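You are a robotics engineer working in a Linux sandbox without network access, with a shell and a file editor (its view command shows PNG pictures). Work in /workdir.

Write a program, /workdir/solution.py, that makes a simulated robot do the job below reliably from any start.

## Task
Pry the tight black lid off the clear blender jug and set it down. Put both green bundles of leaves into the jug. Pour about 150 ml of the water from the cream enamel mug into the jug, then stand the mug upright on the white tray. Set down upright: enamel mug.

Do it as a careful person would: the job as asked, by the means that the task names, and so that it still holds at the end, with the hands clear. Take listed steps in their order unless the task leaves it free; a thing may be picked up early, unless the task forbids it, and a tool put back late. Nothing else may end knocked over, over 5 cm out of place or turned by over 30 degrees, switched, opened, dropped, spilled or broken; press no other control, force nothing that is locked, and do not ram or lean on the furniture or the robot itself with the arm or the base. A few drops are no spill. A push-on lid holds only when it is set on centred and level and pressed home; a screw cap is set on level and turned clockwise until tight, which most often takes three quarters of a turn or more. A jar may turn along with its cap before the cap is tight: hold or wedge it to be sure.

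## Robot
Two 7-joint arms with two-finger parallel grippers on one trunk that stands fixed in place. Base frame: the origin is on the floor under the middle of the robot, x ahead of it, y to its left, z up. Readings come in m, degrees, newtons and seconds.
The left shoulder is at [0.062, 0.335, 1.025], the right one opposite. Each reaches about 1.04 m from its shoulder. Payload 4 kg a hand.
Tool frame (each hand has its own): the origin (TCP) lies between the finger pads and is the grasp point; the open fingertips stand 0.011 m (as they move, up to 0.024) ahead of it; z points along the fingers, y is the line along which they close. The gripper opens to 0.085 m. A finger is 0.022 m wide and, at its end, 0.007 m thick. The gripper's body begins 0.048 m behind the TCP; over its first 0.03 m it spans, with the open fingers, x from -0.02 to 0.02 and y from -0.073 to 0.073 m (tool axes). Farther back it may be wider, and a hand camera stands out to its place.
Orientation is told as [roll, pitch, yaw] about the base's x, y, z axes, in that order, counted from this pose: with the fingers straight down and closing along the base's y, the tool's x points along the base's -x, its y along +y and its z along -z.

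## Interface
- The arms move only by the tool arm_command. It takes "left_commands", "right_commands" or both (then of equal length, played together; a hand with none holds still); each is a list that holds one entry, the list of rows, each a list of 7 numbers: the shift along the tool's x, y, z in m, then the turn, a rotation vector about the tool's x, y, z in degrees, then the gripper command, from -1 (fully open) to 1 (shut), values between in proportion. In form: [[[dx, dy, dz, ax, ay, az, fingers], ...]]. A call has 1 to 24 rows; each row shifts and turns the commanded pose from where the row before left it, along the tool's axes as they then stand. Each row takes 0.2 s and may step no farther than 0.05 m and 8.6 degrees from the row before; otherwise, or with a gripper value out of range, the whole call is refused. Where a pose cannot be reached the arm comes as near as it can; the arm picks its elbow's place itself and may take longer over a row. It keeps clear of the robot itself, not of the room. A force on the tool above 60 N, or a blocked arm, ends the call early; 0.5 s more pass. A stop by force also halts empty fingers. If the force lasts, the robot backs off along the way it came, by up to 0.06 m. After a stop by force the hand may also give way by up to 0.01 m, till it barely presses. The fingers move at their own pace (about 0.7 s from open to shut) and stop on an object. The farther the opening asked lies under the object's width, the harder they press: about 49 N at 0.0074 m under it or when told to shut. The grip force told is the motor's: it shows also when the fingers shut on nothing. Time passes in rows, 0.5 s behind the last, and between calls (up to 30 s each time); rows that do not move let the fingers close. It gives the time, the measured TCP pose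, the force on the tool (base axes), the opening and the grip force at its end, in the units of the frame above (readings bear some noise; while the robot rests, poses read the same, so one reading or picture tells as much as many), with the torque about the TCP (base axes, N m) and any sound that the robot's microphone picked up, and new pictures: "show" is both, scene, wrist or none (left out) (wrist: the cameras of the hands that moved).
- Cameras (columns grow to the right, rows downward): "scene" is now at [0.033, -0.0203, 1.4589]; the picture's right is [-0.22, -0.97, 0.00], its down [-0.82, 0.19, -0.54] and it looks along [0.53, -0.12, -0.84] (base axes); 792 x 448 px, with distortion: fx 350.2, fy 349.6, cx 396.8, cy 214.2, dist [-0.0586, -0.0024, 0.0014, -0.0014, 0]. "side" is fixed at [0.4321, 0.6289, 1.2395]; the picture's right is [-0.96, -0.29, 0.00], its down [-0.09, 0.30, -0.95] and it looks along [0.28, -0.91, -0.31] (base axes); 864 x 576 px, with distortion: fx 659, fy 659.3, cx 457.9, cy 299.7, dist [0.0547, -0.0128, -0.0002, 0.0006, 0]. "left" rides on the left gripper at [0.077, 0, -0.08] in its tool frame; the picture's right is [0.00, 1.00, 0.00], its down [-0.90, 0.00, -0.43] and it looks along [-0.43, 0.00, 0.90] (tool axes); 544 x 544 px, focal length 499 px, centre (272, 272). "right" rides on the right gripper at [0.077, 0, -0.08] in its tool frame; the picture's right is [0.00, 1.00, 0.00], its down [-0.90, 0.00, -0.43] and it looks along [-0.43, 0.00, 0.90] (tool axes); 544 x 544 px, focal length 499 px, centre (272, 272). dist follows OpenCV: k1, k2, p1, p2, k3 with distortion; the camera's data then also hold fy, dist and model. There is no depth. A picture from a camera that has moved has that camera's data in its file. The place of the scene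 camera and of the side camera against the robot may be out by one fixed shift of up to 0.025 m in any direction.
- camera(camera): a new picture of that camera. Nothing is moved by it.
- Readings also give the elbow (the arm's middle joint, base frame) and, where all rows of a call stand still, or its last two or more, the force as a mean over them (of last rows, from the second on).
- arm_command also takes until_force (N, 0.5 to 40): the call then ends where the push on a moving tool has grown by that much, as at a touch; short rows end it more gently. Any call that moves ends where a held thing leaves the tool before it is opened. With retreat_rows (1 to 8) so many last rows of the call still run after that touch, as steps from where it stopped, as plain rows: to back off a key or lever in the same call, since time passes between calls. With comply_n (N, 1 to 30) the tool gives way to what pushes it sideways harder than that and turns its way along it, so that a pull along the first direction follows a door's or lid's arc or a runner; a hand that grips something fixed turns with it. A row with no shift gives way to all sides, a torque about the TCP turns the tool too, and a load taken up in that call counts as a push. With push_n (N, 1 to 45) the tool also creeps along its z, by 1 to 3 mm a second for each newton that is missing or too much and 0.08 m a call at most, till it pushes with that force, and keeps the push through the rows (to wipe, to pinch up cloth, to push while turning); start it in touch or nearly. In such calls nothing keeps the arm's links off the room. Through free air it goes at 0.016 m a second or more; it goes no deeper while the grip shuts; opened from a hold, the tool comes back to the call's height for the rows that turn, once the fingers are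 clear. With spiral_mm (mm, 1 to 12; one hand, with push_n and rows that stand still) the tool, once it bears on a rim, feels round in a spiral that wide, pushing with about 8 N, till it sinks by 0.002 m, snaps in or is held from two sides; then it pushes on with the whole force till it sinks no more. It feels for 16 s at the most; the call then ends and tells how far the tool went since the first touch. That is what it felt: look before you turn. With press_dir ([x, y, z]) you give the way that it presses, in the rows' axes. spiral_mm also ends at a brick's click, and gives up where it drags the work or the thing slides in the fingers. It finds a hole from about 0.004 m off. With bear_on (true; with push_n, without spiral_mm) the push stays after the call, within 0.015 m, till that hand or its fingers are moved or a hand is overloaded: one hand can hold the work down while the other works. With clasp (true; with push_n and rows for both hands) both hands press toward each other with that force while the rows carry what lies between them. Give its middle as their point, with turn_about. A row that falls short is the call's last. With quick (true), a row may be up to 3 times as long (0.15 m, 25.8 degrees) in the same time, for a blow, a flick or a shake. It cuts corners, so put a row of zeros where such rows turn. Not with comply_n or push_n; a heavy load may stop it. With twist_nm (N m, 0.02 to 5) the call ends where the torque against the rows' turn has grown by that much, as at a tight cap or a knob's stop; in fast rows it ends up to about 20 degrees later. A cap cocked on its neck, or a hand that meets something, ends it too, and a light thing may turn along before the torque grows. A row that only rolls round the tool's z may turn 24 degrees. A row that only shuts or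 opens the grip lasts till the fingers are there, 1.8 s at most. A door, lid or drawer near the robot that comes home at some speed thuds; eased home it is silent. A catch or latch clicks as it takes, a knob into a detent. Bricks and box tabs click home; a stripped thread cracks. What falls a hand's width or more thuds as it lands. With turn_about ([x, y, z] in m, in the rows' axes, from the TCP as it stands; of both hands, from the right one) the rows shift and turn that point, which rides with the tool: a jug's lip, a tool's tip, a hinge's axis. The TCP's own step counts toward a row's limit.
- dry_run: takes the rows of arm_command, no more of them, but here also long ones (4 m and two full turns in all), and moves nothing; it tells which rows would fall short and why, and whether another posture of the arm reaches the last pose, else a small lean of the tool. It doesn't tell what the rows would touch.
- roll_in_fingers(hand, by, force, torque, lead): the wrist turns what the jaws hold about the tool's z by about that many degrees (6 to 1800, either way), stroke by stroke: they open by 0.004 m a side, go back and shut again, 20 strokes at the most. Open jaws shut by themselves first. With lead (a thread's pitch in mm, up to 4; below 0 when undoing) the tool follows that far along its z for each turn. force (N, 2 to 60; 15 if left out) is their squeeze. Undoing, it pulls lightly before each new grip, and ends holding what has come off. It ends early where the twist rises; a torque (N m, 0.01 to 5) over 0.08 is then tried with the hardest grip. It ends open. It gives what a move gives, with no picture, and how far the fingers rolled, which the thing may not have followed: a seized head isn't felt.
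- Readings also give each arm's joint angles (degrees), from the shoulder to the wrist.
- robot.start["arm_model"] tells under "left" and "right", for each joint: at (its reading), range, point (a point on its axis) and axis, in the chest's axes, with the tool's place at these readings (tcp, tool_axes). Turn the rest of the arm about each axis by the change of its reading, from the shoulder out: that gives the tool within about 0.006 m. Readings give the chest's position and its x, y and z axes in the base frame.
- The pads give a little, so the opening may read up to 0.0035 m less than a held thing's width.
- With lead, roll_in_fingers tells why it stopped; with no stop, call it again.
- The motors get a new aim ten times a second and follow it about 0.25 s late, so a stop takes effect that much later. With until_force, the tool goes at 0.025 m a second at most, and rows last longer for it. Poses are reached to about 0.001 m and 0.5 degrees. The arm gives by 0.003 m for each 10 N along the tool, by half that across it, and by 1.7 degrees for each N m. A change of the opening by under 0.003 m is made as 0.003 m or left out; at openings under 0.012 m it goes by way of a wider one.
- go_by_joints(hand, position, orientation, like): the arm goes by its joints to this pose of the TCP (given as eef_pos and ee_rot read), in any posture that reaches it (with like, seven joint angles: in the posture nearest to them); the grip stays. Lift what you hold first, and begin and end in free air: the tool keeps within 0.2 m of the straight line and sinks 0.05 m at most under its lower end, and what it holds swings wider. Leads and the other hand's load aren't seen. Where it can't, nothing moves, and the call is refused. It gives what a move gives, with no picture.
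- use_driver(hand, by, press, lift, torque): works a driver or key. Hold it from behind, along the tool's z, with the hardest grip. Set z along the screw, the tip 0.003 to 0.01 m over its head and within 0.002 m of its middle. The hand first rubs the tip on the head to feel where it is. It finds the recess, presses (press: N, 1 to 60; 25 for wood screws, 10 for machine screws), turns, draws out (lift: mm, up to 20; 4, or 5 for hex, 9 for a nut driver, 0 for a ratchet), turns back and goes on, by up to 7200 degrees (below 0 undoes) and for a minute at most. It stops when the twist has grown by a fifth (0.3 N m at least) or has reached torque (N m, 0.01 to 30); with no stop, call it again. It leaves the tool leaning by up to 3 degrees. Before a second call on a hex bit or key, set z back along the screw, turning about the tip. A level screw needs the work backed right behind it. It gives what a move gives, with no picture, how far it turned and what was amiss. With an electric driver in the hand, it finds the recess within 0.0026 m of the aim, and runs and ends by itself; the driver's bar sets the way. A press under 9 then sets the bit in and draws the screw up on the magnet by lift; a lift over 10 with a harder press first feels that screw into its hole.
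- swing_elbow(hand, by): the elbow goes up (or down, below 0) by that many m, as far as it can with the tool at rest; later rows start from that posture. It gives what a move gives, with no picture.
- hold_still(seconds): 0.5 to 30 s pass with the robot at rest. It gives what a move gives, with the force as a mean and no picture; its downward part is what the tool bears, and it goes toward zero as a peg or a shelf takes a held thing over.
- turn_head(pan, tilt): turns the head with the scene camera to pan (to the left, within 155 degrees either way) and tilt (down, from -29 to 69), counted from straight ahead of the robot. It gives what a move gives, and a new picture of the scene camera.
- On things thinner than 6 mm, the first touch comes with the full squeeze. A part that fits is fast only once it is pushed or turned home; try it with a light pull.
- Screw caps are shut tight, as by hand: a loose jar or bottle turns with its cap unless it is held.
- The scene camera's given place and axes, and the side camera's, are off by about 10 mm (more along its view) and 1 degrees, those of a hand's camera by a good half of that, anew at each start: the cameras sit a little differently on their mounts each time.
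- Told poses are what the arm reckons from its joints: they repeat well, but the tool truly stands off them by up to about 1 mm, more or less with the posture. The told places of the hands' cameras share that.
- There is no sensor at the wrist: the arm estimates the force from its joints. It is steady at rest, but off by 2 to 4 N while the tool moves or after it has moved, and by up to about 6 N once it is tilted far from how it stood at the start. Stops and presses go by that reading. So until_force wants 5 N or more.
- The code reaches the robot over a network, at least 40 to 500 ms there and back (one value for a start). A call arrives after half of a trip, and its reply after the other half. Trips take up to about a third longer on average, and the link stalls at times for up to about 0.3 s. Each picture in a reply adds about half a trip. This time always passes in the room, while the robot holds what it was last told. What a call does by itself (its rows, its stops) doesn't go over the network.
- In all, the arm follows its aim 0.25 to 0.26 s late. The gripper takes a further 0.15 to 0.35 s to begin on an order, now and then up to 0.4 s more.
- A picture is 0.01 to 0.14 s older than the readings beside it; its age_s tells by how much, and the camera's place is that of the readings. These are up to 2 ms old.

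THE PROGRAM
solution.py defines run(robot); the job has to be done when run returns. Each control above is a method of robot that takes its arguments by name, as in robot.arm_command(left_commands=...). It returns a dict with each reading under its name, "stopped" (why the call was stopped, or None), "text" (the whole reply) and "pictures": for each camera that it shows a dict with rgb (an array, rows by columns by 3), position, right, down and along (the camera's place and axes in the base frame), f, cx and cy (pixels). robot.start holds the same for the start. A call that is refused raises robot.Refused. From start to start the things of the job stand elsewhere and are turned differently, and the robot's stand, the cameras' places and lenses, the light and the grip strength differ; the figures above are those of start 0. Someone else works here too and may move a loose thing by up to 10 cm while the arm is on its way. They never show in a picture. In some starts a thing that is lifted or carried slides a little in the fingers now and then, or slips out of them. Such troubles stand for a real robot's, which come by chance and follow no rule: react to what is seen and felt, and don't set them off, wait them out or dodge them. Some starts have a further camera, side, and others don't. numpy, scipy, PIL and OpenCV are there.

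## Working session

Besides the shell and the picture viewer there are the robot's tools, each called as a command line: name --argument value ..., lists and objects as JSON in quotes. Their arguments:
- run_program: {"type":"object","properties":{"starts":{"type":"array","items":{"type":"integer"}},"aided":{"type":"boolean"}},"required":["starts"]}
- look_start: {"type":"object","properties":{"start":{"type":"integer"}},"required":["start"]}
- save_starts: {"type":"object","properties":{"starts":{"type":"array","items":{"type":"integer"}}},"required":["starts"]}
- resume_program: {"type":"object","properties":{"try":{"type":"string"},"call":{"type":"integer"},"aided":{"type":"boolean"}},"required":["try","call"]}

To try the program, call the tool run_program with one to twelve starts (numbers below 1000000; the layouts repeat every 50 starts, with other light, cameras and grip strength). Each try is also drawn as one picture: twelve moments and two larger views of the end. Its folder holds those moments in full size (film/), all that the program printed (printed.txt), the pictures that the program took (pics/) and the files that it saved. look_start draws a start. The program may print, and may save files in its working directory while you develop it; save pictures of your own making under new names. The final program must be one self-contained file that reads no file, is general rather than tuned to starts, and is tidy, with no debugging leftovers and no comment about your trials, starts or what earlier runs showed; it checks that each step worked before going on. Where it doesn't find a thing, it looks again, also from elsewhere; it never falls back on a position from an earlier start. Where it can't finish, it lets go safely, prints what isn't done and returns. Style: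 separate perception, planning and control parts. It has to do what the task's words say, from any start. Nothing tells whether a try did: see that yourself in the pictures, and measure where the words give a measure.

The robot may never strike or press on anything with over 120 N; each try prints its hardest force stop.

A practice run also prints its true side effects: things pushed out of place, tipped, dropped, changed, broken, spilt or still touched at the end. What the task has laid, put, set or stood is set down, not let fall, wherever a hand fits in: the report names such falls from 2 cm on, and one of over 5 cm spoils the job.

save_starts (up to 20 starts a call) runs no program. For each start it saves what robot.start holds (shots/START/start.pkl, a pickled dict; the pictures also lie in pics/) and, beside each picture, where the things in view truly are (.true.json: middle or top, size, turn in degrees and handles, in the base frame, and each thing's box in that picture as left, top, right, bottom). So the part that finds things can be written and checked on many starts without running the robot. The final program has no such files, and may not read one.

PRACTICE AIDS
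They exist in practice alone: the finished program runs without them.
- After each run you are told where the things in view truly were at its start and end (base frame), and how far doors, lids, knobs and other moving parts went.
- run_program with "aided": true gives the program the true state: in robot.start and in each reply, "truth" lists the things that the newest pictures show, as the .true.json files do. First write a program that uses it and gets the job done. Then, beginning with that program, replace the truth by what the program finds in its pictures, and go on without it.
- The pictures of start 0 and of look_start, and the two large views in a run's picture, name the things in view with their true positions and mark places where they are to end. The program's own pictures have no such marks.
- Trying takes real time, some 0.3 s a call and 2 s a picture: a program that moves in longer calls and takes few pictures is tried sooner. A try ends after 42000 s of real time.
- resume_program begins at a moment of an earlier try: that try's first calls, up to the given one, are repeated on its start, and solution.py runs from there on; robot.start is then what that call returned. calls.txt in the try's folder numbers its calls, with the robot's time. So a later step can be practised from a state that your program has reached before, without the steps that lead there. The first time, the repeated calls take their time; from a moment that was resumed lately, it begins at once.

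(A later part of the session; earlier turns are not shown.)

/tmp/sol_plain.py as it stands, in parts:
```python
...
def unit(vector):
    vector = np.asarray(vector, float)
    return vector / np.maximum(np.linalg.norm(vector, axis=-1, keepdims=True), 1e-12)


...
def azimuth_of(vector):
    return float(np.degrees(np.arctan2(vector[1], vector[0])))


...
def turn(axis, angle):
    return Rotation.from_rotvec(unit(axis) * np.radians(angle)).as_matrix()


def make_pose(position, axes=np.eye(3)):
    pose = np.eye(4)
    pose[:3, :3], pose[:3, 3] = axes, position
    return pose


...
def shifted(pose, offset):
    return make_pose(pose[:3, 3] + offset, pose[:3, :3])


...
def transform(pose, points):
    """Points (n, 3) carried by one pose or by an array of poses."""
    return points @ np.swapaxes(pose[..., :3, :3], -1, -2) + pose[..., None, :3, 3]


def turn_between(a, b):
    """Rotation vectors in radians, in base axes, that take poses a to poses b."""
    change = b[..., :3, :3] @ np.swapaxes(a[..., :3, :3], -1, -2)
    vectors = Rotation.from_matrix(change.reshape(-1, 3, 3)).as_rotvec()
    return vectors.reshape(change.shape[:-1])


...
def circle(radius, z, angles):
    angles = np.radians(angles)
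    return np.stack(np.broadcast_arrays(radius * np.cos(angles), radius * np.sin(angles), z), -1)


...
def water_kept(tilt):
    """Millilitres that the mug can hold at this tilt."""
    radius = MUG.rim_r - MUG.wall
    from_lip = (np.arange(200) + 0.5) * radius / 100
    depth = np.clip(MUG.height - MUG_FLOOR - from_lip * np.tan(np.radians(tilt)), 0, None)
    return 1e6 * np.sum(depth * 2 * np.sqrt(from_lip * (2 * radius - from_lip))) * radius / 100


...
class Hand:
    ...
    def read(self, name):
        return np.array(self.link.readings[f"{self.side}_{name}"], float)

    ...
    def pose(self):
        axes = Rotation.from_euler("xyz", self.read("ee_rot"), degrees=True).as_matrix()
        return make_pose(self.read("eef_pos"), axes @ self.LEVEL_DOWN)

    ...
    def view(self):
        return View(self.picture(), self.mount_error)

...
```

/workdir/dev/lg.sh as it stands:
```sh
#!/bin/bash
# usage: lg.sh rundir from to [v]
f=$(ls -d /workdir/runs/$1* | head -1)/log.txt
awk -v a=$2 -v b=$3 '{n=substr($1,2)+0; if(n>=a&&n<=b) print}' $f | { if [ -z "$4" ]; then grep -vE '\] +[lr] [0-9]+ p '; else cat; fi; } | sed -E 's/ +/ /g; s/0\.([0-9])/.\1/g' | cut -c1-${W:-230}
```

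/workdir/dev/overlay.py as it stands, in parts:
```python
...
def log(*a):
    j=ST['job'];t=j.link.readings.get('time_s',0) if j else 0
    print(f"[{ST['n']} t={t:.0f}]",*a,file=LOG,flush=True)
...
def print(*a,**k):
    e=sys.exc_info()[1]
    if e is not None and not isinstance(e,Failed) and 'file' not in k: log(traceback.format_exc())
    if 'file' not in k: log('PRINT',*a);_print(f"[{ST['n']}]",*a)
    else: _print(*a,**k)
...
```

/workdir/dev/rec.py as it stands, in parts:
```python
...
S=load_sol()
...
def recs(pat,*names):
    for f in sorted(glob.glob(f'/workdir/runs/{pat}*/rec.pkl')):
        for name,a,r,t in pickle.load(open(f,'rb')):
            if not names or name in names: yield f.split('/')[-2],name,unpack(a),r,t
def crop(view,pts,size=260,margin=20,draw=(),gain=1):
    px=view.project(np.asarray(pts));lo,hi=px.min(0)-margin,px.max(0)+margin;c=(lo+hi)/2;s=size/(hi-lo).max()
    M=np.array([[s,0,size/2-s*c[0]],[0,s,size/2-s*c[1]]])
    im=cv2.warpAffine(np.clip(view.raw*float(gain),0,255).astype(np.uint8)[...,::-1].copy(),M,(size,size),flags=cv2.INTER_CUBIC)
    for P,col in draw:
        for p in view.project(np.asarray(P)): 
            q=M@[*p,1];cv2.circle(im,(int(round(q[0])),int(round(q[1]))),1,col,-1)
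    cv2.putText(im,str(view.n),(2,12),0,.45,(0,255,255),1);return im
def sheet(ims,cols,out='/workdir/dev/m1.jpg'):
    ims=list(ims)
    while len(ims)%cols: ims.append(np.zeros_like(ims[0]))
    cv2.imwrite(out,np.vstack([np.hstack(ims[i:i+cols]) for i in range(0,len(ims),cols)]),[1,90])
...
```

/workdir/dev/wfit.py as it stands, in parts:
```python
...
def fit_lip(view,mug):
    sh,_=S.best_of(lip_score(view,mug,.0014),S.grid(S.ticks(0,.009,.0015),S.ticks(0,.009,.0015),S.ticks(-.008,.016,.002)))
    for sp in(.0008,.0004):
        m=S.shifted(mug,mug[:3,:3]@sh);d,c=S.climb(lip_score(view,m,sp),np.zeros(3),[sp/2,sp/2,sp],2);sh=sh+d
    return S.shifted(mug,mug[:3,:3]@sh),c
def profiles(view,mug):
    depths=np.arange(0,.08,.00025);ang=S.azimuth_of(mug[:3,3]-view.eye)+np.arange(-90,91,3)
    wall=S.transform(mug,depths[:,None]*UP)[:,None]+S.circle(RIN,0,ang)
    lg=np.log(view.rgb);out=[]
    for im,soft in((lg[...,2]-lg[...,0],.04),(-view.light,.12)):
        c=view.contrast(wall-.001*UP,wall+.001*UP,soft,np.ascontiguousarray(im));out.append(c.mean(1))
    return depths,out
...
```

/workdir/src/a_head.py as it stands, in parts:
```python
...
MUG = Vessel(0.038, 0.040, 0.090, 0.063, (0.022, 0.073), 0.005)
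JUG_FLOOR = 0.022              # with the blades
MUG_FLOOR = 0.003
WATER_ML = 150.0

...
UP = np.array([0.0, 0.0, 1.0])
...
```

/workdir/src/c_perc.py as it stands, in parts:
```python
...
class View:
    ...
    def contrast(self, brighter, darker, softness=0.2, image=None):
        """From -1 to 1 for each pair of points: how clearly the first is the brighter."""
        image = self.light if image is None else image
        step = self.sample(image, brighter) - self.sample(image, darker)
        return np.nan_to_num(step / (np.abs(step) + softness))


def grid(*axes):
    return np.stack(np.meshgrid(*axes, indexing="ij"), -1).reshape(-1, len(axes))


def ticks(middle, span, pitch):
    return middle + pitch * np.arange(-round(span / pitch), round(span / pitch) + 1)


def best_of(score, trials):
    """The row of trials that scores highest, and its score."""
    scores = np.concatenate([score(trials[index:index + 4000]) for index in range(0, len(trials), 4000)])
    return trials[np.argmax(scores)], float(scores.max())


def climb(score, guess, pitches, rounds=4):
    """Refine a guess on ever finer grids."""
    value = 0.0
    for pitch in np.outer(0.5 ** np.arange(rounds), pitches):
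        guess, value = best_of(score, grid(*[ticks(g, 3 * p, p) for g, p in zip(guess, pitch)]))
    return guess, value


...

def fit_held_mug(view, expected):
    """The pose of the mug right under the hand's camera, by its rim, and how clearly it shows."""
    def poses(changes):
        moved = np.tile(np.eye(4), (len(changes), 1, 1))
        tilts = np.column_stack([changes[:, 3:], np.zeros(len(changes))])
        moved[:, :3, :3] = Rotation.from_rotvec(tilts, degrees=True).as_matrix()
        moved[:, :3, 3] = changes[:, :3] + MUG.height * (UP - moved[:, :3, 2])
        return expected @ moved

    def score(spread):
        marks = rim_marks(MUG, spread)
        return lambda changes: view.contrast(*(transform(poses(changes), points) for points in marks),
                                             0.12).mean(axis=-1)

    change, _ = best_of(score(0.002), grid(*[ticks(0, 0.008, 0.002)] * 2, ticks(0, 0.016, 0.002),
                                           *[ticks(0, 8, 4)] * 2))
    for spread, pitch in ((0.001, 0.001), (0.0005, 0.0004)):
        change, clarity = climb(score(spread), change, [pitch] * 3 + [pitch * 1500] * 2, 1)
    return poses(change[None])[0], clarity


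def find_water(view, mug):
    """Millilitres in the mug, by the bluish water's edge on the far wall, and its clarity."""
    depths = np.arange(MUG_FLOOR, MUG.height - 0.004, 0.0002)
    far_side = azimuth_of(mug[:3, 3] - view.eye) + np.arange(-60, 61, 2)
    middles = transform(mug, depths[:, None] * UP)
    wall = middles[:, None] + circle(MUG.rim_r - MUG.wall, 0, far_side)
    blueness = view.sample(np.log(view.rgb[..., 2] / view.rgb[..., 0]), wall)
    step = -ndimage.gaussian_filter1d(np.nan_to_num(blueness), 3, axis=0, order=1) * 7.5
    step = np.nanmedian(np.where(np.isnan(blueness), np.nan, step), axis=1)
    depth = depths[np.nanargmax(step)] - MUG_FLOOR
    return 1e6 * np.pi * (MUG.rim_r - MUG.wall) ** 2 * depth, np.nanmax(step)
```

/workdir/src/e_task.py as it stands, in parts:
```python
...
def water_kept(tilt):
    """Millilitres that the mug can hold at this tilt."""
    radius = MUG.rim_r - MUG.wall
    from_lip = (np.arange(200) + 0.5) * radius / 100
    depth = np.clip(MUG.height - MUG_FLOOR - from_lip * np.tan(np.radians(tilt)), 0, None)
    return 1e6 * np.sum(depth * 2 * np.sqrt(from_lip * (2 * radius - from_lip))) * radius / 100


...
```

```bash
cd /workdir && cat > dev/t1.py <<'E'
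import sys;sys.path.insert(0,'/workdir/dev')
from wfit import *
ims=[]
for run,name,a,r,t in recs('028_start4','fit_held_mug','find_rim'):
    v=a[0]
    if name=='find_rim':
        if a[1] is not S.MUG or v.n<170: continue
        mug=S.make_pose(r[0])
    else:
        m=t[[k for k in t if 'enamel' in k][0]]
        if m[2]<0.84: H=np.linalg.inv(v.pose)@a[1]
        mug=v.pose@H
    mug,c=fit_lip(v,mug)
    if name!='find_rim':H=np.linalg.inv(v.pose)@mug
    if v.n<160: continue
    d,(b,l)=profiles(v,mug)
    lev=S.transform(mug,np.array([[0,0,d[b.argmax()]]]))+S.circle(RIN,0,np.arange(0,360,20))
    fl=S.transform(mug,np.array([[0,0,.003]]))+S.circle(RIN,0,np.arange(10,360,20))
    rim=S.transform(mug,S.circle(.04,.09,np.arange(0,360,20)))
    print(v.n,c,mug[:3,3],(d[b.argmax()]-.003)*4254,b.max(),v.eye-mug[:3,3])
    ims.append(crop(v,rim,500,12,[(rim,(0,0,255)),(lev,(0,255,0)),(fl,(255,0,255))],200/np.percentile(v.raw,95)))
sheet(ims,3)
E
python3 dev/t1.py
```

```text
161 0.6052474975585938 [ 0.7042 -0.393   1.007 ] 51.048 0.721506 [-0.032   0.0288  0.1759]
168 0.6125414371490479 [ 0.7043 -0.3967  1.0073] 35.0955 0.72069585 [-0.0315  0.0338  0.1756]
181 0.5480831861495972 [0.7218 0.0383 0.7634] 36.159000000000006 0.37751818 [-0.0123  0.0201  0.3523]
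```

View /workdir/dev/m1.jpg

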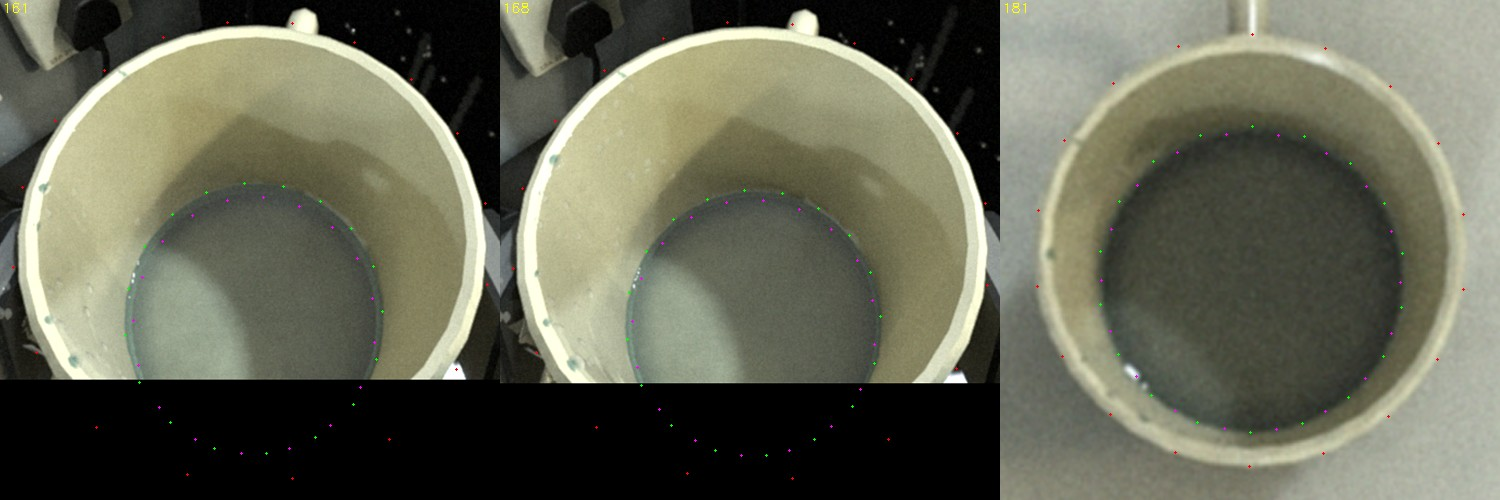

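```bash
cd /workdir && python3 - <<'E'
import re
p='src/c_perc.py';s=open(p).read()
i=s.index('def fit_held_mug')
s=s[:i]+'''def fit_held_mug(view, expected):
    """The mug's pose where it has slid in the fingers, by its rounded lip, and how clearly that shows.

    The lip is brighter than the mug's inside, and stands out stretch by stretch from the background."""
    bead, angles, axes = MUG.wall / 2, np.arange(0, 360, 5), expected[:3, :3]
    line = transform(expected, circle(MUG.rim_r - bead, MUG.height - bead, angles))
    outward = unit(np.cross(line - view.eye, circle(1, 0, angles + 90) @ axes.T))

    def score(spread):
        def both_sides(slides):
            lip = line + (slides @ axes.T)[:, None]
            outer, inner = (view.contrast(lip + (bead - spread) * side, lip + (bead + spread) * side, 0.1)
                            for side in (outward, -outward))
            return (np.abs(outer.reshape(len(slides), 12, -1).mean(axis=2)).mean(axis=1) + inner.mean(axis=1)) / 2

        return both_sides

    slide, _ = best_of(score(0.0014), grid(*[ticks(0, 0.009, 0.0015)] * 2, ticks(-0.008, 0.016, 0.002)))
    for spread in (0.0008, 0.0004):
        slide, clarity = climb(score(spread), slide, [spread / 2, spread / 2, spread], 2)
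    return shifted(expected, axes @ slide), clarity


def find_water(view, mug):
    """Millilitres in the held mug, by the bluish water's edge; the mug's pose; how clearly that shows.

    The water's middle also tells how far the mug has swung between the fingers."""
    lip, swing_axis = transform(mug, MUG.height * UP[None])[0], view.pose[:3, 0]
    blueness = np.log(view.rgb[..., 2] / view.rgb[..., 0])
    outward = circle(1, 0, azimuth_of(lip - view.eye) + np.arange(-135, 136, 3))

    def score(spread):
        def edge(trials):
            swings = Rotation.from_rotvec(trials[:, 1:] * swing_axis, degrees=True)
            middles = (lip - (MUG.height - trials[:, :1]) * swings.apply(mug[:3, 2]))[:, None]
            clarity = view.contrast(middles + (MUG_BORE - spread) * outward,
                                    middles + (MUG_BORE + spread) * outward, 0.04, blueness).mean(axis=1)
            return clarity * (1 - (trials[:, 1] / 25) ** 2)

        return edge

    guess, _ = best_of(score(0.0008), grid(np.arange(0, MUG.height - 0.01, 0.0008), ticks(0, 10, 0.5)))
    (level, swing), clarity = climb(score(0.0004), guess, [0.0004, 0.2], 2)
    axes = turn(swing_axis, swing) @ mug[:3, :3]
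    return (1e6 * np.pi * MUG_BORE ** 2 * (level - MUG_FLOOR), make_pose(lip - MUG.height * axes[:, 2], axes),
            clarity)
'''
open(p,'w').write(s)
p='src/a_head.py';s=open(p).read()
s=s.replace("MUG_FLOOR = 0.003\n","MUG_FLOOR, MUG_BORE = 0.003, 0.0368\n")
open(p,'w').write(s)
p='src/e_task.py';s=open(p).read()
s=s.replace("""    radius = MUG.rim_r - MUG.wall
    from_lip = (np.arange(200) + 0.5) * radius / 100
    depth = np.clip(MUG.height - MUG_FLOOR - from_lip * np.tan(np.radians(tilt)), 0, None)
    return 1e6 * np.sum(depth * 2 * np.sqrt(from_lip * (2 * radius - from_lip))) * radius / 100
""","""    from_lip = (np.arange(200) + 0.5) * MUG_BORE / 100
    depth = np.clip(MUG.height - MUG_FLOOR - from_lip * np.tan(np.radians(tilt)), 0, None)
    return 1e6 * np.sum(depth * 2 * np.sqrt(from_lip * (2 * MUG_BORE - from_lip))) * MUG_BORE / 100
""")
open(p,'w').write(s)
E
cat > dev/wt.py <<'E'
import sys;sys.path.insert(0,'/workdir/dev')
from rec import *
import time
ims=[];last=None
for pat in sys.argv[1].split(','):
  for run,name,a,r,t in recs(pat,'fit_held_mug'):
    v=a[0];k=[k for k in t if 'enamel' in k];m=t[k[0]] if k else np.zeros(5)
    if run!=last or a[1][2,3]<0.8: H=np.linalg.inv(v.pose)@a[1]
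    last=run;exp=v.pose@H
    mug,c=S.fit_held_mug(v,exp);ml,m2,cw=S.find_water(v,mug)
    H=np.linalg.inv(v.pose)@mug
    print(run,v.n,'lip %.2f'%c,'slide',(exp[:3,:3].T@(mug-exp)[:3,3]*1000).round(1),'ml %.0f c %.2f'%(ml,cw),'swing %.1f'%np.degrees(S.turn_between(mug,m2)@v.pose[:3,0]),'tilt rigid %.1f fit %.1f true %.0f'%(np.degrees(np.arccos(mug[2,2])),np.degrees(np.arccos(m2[2,2])),m[4]))
    lev=S.transform(m2,np.array([[0,0,.003+ml/4254]]))+S.circle(.0368,0,np.arange(0,360,20));rim=S.transform(m2,S.circle(.04,.0885,np.arange(0,360,20)))
    im=crop(v,rim,250,12,[(rim,(0,0,255)),(lev,(0,255,0))],min(200/np.percentile(v.raw,95),2.5));cv2.putText(im,f'{run[9:]} {ml:.0f}',(40,12),0,.45,(0,255,255),1);ims.append(im)
sheet(ims,6)
E
python3 dev/wt.py 025,026,027,028
```

```text
028_start0 167 lip 0.36 slide [-0.9 -0.8  0.8] ml 195 c 0.40 swing 0.0 tilt rigid 0.1 fit 0.1 true 0
028_start0 171 lip 0.33 slide [ 3.7  0.8 -5.4] ml 199 c 0.58 swing 2.8 tilt rigid 14.2 fit 16.8 true 17
028_start0 181 lip 0.35 slide [-0.2 -0.   0. ] ml 85 c 0.49 swing 3.8 tilt rigid 22.2 fit 25.9 true 25
028_start0 192 lip 0.33 slide [ 2.7  0.5 -4.2] ml 25 c 0.27 swing 2.5 tilt rigid 20.5 fit 23.0 true 26
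028_start0 218 lip 0.38 slide [-2.1 -2.2  0.6] ml 31 c 0.59 swing 0.1 tilt rigid 0.0 fit 0.1 true 0
028_start0 243 lip 0.33 slide [-1.4 -1.7  0.2] ml 36 c 0.42 swing -0.2 tilt rigid 0.1 fit 0.2 true 0
028_start0 269 lip 0.36 slide [-1.  -1.5  0.6] ml 29 c 0.56 swing 0.1 tilt rigid 0.0 fit 0.1 true 0
028_start0 273 lip 0.40 slide [0. 0. 0.] ml 42 c 0.44 swing -0.6 tilt rigid 6.7 fit 6.1 true 7
028_start0 281 lip 0.41 slide [-0.  -0.1 -0. ] ml 21 c 0.19 swing 1.3 tilt rigid 4.8 fit 5.8 true 5
028_start14 162 lip 0.57 slide [ 3.6 -2.2  1.2] ml 198 c 0.66 swing -0.3 tilt rigid 0.0 fit 0.3 true 0
028_start14 167 lip 0.54 slide [-1.1 -0.3 -6.8] ml 195 c 0.67 swing 1.7 tilt rigid 1.1 fit 2.8 true 4
028_start14 193 lip 0.52 slide [ 3.4 -2.5 -0. ] ml 202 c 0.73 swing -0.5 tilt rigid 0.3 fit 0.6 true 0
028_start14 198 lip 0.57 slide [ 0.  -0.   0.2] ml 199 c 0.72 swing 0.1 tilt rigid 4.7 fit 4.8 true 5
028_start14 206 lip 0.47 slide [  1.2   0.4 -10.2] ml 86 c 0.66 swing -1.0 tilt rigid 2.8 fit 2.2 true 3
028_start14 214 lip 0.47 slide [-0.  -0.1  0.2] ml 44 c 0.63 swing -0.8 tilt rigid 5.1 fit 4.5 true 5
028_start14 222 lip 0.45 slide [ 1.2  0.2 -1.4] ml 40 c 0.61 swing -1.6 tilt rigid 4.8 fit 3.4 true 4
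028_start4 141 lip 0.52 slide [1.9 0.4 0.4] ml 202 c 0.77 swing -0.2 tilt rigid 0.1 fit 0.3 true 0
028_start4 146 lip 0.64 slide [ 0.2 -0.  -0. ] ml 201 c 0.75 swing -0.3 tilt rigid 5.3 fit 5.1 true 5
028_start4 154 lip 0.63 slide [ 0.2  0.1 -0.2] ml 73 c 0.69 swing -0.3 tilt rigid 3.6 fit 3.3 true 3
028_start4 161 lip 0.61 slide [-0.6 -0.1  0.4] ml 49 c 0.67 swing 0.3 tilt rigid 1.9 fit 2.2 true 2
028_start4 168 lip 0.62 slide [ 0.4 -0.  -0.2] ml 38 c 0.66 swing -0.3 tilt rigid 2.8 fit 2.6 true 3
028_start8 206 lip 0.57 slide [1.  0.4 1.2] ml 198 c 0.74 swing -0.5 tilt rigid 0.1 fit 0.5 true 0
028_start8 210 lip 0.60 slide [ 0.2 -0.3 -0.4] ml 196 c 0.73 swing -0.4 tilt rigid 4.5 fit 4.2 true 4
028_start8 218 lip 0.59 slide [0. 0. 0.] ml 74 c 0.66 swing -0.4 tilt rigid 4.2 fit 3.8 true 4
028_start8 226 lip 0.61 slide [ 0.6 -0.3 -0.4] ml 31 c 0.64 swing -0.1 tilt rigid 5.2 fit 5.1 true 5
028_start8 234 lip 0.60 slide [-0.1  0.2 -0. ] ml 31 c 0.43 swing 0.2 tilt rigid 6.2 fit 6.4 true 7
028_start8 258 lip 0.58 slide [1.  0.1 1.2] ml 32 c 0.72 swing -0.4 tilt rigid 0.0 fit 0.4 true 0
028_start8 285 lip 0.57 slide [1.6 0.6 1. ] ml 31 c 0.69 swing -0.4 tilt rigid 0.1 fit 0.4 true 0
028_start8 290 lip 0.59 slide [ 0.1 -0.1 -0. ] ml 29 c 0.64 swing -0.3 tilt rigid 4.3 fit 4.1 true 4
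```

```bash
cd /workdir && cat > dev/wt2.py <<'E'
import sys;sys.path.insert(0,'/workdir/dev')
from rec import *
seen={}
for pat in sys.argv[1].split(','):
  for run,name,a,r,t in recs(pat,'find_rim'):
    if a[1] is not S.MUG or r[1]<.45: continue
    v=a[0];mug,c=S.fit_held_mug(v,S.make_pose(r[0]));ml,m2,cw=S.find_water(v,mug)
    seen.setdefault(run,[]).append(f'{v.n}:{ml:.0f}({cw:.2f},z{mug[2,3]:.4f})')
for k,v in seen.items(): print(k,*v[:6])
E
python3 dev/wt2.py 02
```

```text
023_start9 111:197(0.62,z0.7614) 116:186(0.23,z0.7622)
024_start9 111:202(0.62,z0.7612) 116:191(0.23,z0.7622)
025_start0 26:187(0.60,z0.7604)
025_start1 26:190(0.60,z0.7590)
025_start14 24:192(0.59,z0.7586)
025_start16 25:186(0.59,z0.7582)
025_start18 26:179(0.57,z0.7604)
025_start2 26:181(0.57,z0.7594)
025_start24 26:187(0.60,z0.7602)
025_start26 25:199(0.62,z0.7594)
025_start3 26:184(0.59,z0.7582)
025_start4 25:198(0.57,z0.7604)
025_start6 25:193(0.62,z0.7604)
025_start8 24:197(0.60,z0.7596)
026_start0 26:186(0.60,z0.7610)
026_start14 24:191(0.60,z0.7582)
026_start4 25:197(0.57,z0.7604)
026_start8 24:200(0.59,z0.7596)
027_start0 26:184(0.60,z0.7612)
027_start4 25:199(0.57,z0.7610) 130:199(0.63,z0.7604) 133:185(0.39,z0.7600) 143:200(0.63,z0.7604) 146:192(0.40,z0.7598) 158:198(0.63,z0.7604)
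028_start0 26:185(0.60,z0.7606) 156:188(0.59,z0.7610) 161:191(0.52,z0.7606) 207:30(0.63,z0.7610) 212:77(0.30,z0.7606) 232:52(0.46,z0.7604)
028_start14 24:195(0.58,z0.7586) 151:197(0.63,z0.7586) 156:193(0.30,z0.7606) 184:193(0.64,z0.7586) 187:198(0.43,z0.7600) 235:39(0.61,z0.7612)
028_start4 25:197(0.57,z0.7608) 132:198(0.63,z0.7602) 135:203(0.39,z0.7598) 181:49(0.60,z0.7628)
028_start8 24:204(0.59,z0.7594) 197:194(0.60,z0.7604) 200:187(0.45,z0.7610) 249:36(0.64,z0.7600) 252:34(0.27,z0.7608) 274:38(0.62,z0.7592)
```

View /workdir/dev/m1.jpg

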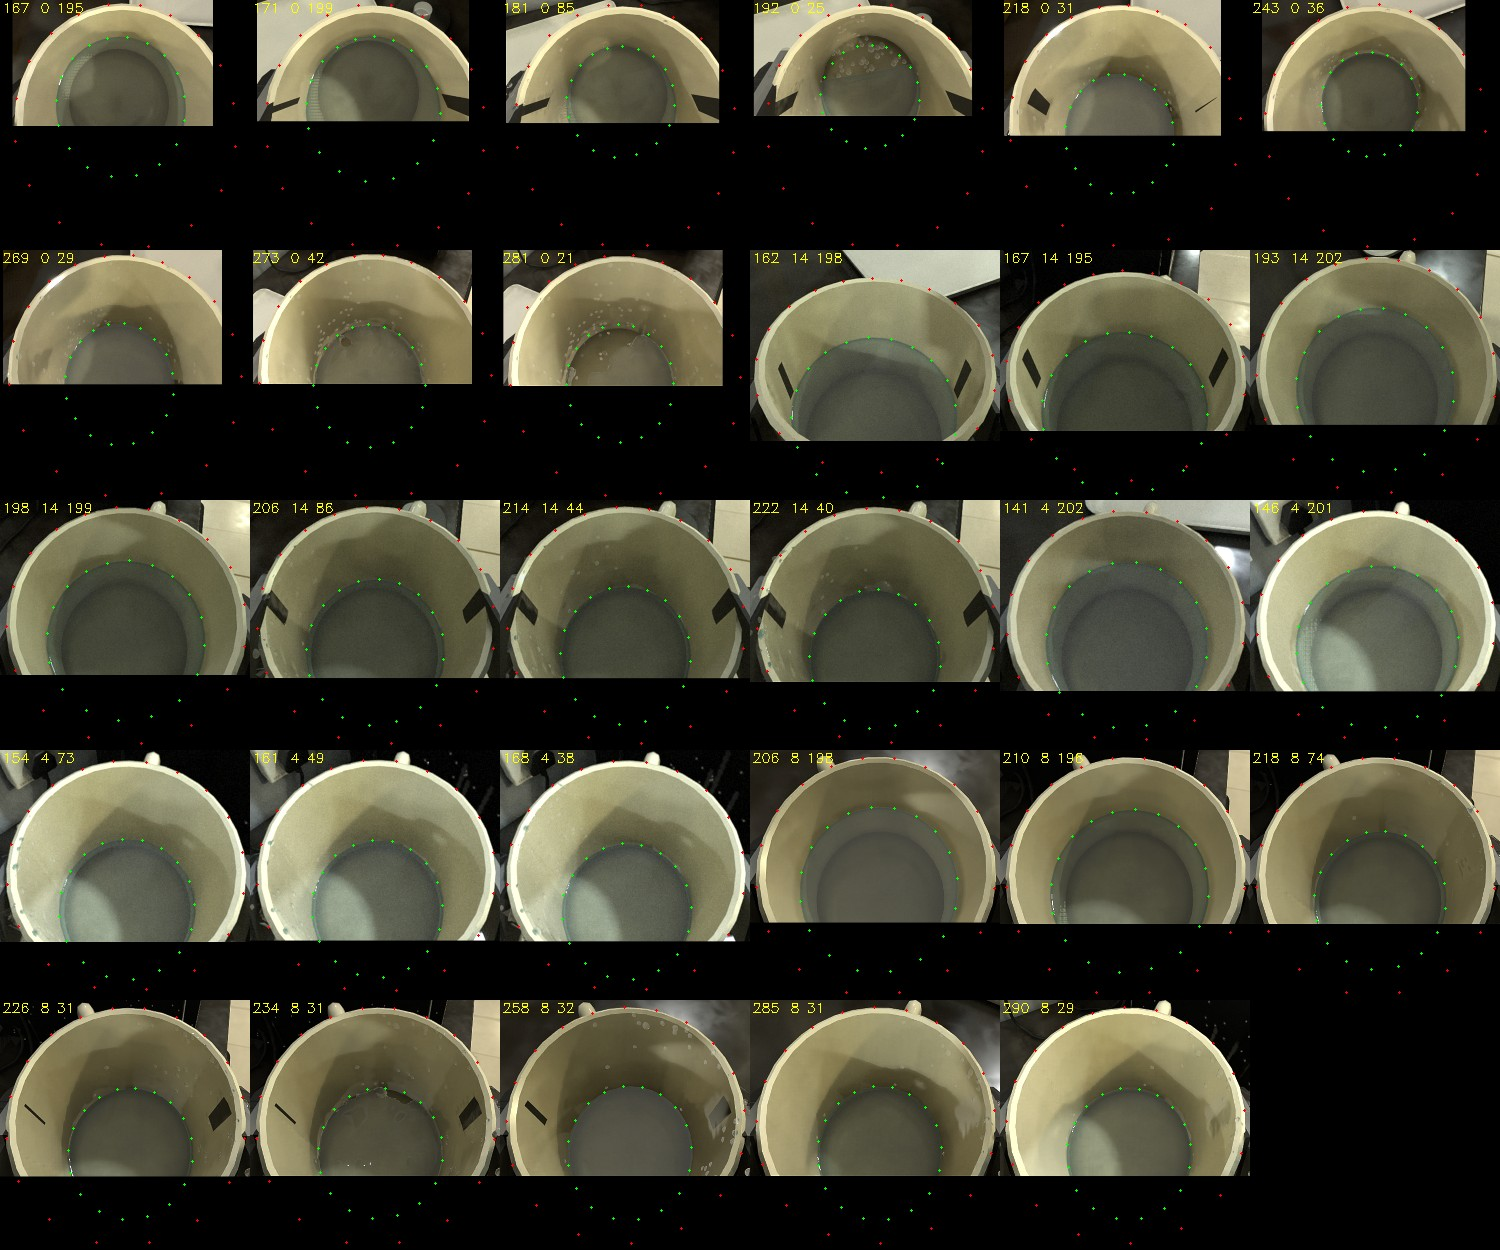

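```bash
cd /workdir && W=260 bash dev/lg.sh 028_start14 140 176; cat > dev/t1.py <<'E'
import sys;sys.path.insert(0,'/workdir/dev')
from rec import *
ims=[]
for run,name,a,r,t in recs('028_start14','find_rim'):
    v=a[0]
    if a[1] is S.JUG and 140<v.n<216:
        print(v.n,r,a[2])
        rim=S.circle(.0585,.185,np.arange(0,360,20))+r[0]
        ims.append(crop(v,rim,375,120,[(rim,(0,0,255))],1.3))
sheet(ims,4)
E
python3 dev/t1.py; python3 -c "
import sys;sys.path.insert(0,'dev')
from rec import *
print([(t,round(S.water_kept(t))) for t in range(40,86,2)])"
```

```text
[140 t=294] TRUTH bundle [ .686 -.154 .857 108. 87. ]
[144 t=308] travel [left, a place to wait] -> plan c=.52 [P(.420,.400,1.120 x@-45 z@-45/50)] q=[-44. 0. 1. 106. -41. 77. 100.] None cpu .0
[145 t=313] travel [right, a place to look from] -> plan c=.59 [P(.624,-.202,1.123 x@45 z@45/64)] q=[ 4. 21. 0. 72. -19. 68. 46.] None cpu .0
[146 t=313] find_rim [view146, JUG, [ .6645 -.1619 .76 ]] -> [[ .665 -.1624 .76 ], .7259]
[146 t=313] find_handle [JUG, [[view146, [ .665 -.1624 .76 ]]]] -> [-92, .1815]
[147 t=318] travel [right, a place to look from] -> plan c=.76 [P(.515,-.312,1.097 x@45 z@45/24)] q=[-36. 12. 0. 122. -78. 68. 129.] None cpu .0
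[148 t=318] find_rim [view148, JUG, [ .665 -.1624 .76 ]] -> [[ .6678 -.1602 .76 ], .3962]
[148 t=318] find_leaves [view146, view148, P(.665,-.162,.760 x@-178 z@0/-90)] -> arr(5246, 3)
[148 t=318] == pour_water
[150 t=322] travel [left, a place to look from] -> plan c=.48 [P(.625,.396,1.003 x@-60 z@-60/64)] q=[-21. 33. 0. 75. -28. 70. 90.] None cpu .0
[151 t=322] find_rim [view151, MUG, [.6528 .348 .76 ]] -> [[.651 .3489 .76 ], .8569]
[151 t=322] find_handle [MUG, [[view151, [.651 .3489 .76 ]]]] -> [-83, .6802]
[151 t=322] workable [P(.665,-.162,.760 x@-178 z@0/-90)] -> True cpu 1.9
[151 t=322] == take_mug
[155 t=332] travel [left, the mug] -> plan c=.59 [P(.614,.425,.848 x@-64 z@-64/15), P(.650,.351,.826 x@-64 z@-64/15)] q=[-55. 70. -26. 80. -50. 70. 139.] None cpu 2.5
[156 t=332] find_rim [view156, MUG, [.651 .3489 .76 ]] -> [[.6519 .3481 .76 ], .713]
[159 t=340] TRUTH enamel cup [ .654 .333 .805 -86. 0. ]
[160 t=341] TRUTH enamel cup [ .654 .333 .824 -86. 0. ]
[162 t=343] fit_held_mug [view162, P(.652,.348,.779 x@-83 z@7/-90)] -> [P(.650,.345,.779 x@-83 z@-69/-89), .5529]
[162 t=343] find_water [view162, P(.650,.345,.779 x@-83 z@-69/-89)] -> [206.4, .148]
[162 t=343] measure_water [] -> 206.4 cpu 1.0
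[162 t=343] reach pour plan c=2.79 [P(.651,.350,.846 x@-64 z@-64/15), P(.651,.350,1.057 x@-64 z@-64/15), P(.648,-.171,1.057 x@-74 z@-75/14), P(.642,-.173,1.066 x@-15 z@-81/13), P(.644,-.173,1.037 x@-3 z@-86/9), P(.654,-.170,1.030 x@1 z@-89/3)] q=[-49. 71. -30.
[163 t=351] TRUTH enamel cup [ .653 .197 1.033 -89. 2. ]
[164 t=357] TRUTH enamel cup [ .648 -.161 1.03 -97. 4. ]
[165 t=358] TRUTH enamel cup [ .648 -.191 1.029 -97. 4. ]
[167 t=360] fit_held_mug [view167, P(.646,-.178,.991 x@-94 z@-72/-90)] -> [P(.645,-.178,.985 x@-94 z@-154/-89), .5291]
[167 t=360] find_water [view167, P(.645,-.178,.985 x@-94 z@-154/-89)] -> [207.3, .1672]
[167 t=360] measure_water [] -> 207.3 cpu 1.0
[168 t=360] find_rim [view168, JUG, [ .6678 -.1602 .76 ]] -> [[ .665 -.158 .76 ], .2659]
[168 t=360] PRINT pour_water: the jug is not where it was
[168 t=360] == recover
[169 t=362] == put_back
[170 t=368] TRUTH enamel cup [ .652 .154 1.029 -91. 3. ]
[171 t=373] TRUTH enamel cup [ .653 .332 .861 -87. 3. ]
[172 t=374] TRUTH enamel cup [ .653 .332 .847 -87. 3. ]
[173 t=377] TRUTH enamel cup [ .653 .331 .807 -87. 3. ]
[175 t=380] TRUTH enamel cup [ .653 .331 .805 -87. 0. ]
[176 t=382] == pour_water
146 [array([ 0.665 , -0.1624,  0.76  ]), 0.7258963584899902] [ 0.6645 -0.1619  0.76  ]
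148 [array([ 0.6678, -0.1602,  0.76  ]), 0.396194726228714] [ 0.665  -0.1624  0.76  ]
168 [array([ 0.665, -0.158,  0.76 ]), 0.2659119963645935] [ 0.6678 -0.1602  0.76  ]
178 [array([ 0.6635, -0.1619,  0.76  ]), 0.7133837342262268] [ 0.665  -0.1624  0.76  ]
180 [array([ 0.6664, -0.1615,  0.76  ]), 0.48008209466934204] [ 0.6635 -0.1619  0.76  ]
199 [array([ 0.6675, -0.1635,  0.76  ]), 0.3958223760128021] [ 0.6664 -0.1615  0.76  ]
207 [array([ 0.6674, -0.1635,  0.76  ]), 0.32839781045913696] [ 0.6664 -0.1615  0.76  ]
215 [array([ 0.6674, -0.1639,  0.76  ]), 0.299114853143692] [ 0.6664 -0.1615  0.76  ]
[(40, 239), (42, 229), (44, 219), (46, 208), (48, 196), (50, 184), (52, 170), (54, 157), (56, 144), (58, 131), (60, 118), (62, 107), (64, 95), (66, 84), (68, 74), (70, 64), (72, 55), (74, 46), (76, 38), (78, 30), (80, 23), (82, 16), (84, 11)]
```

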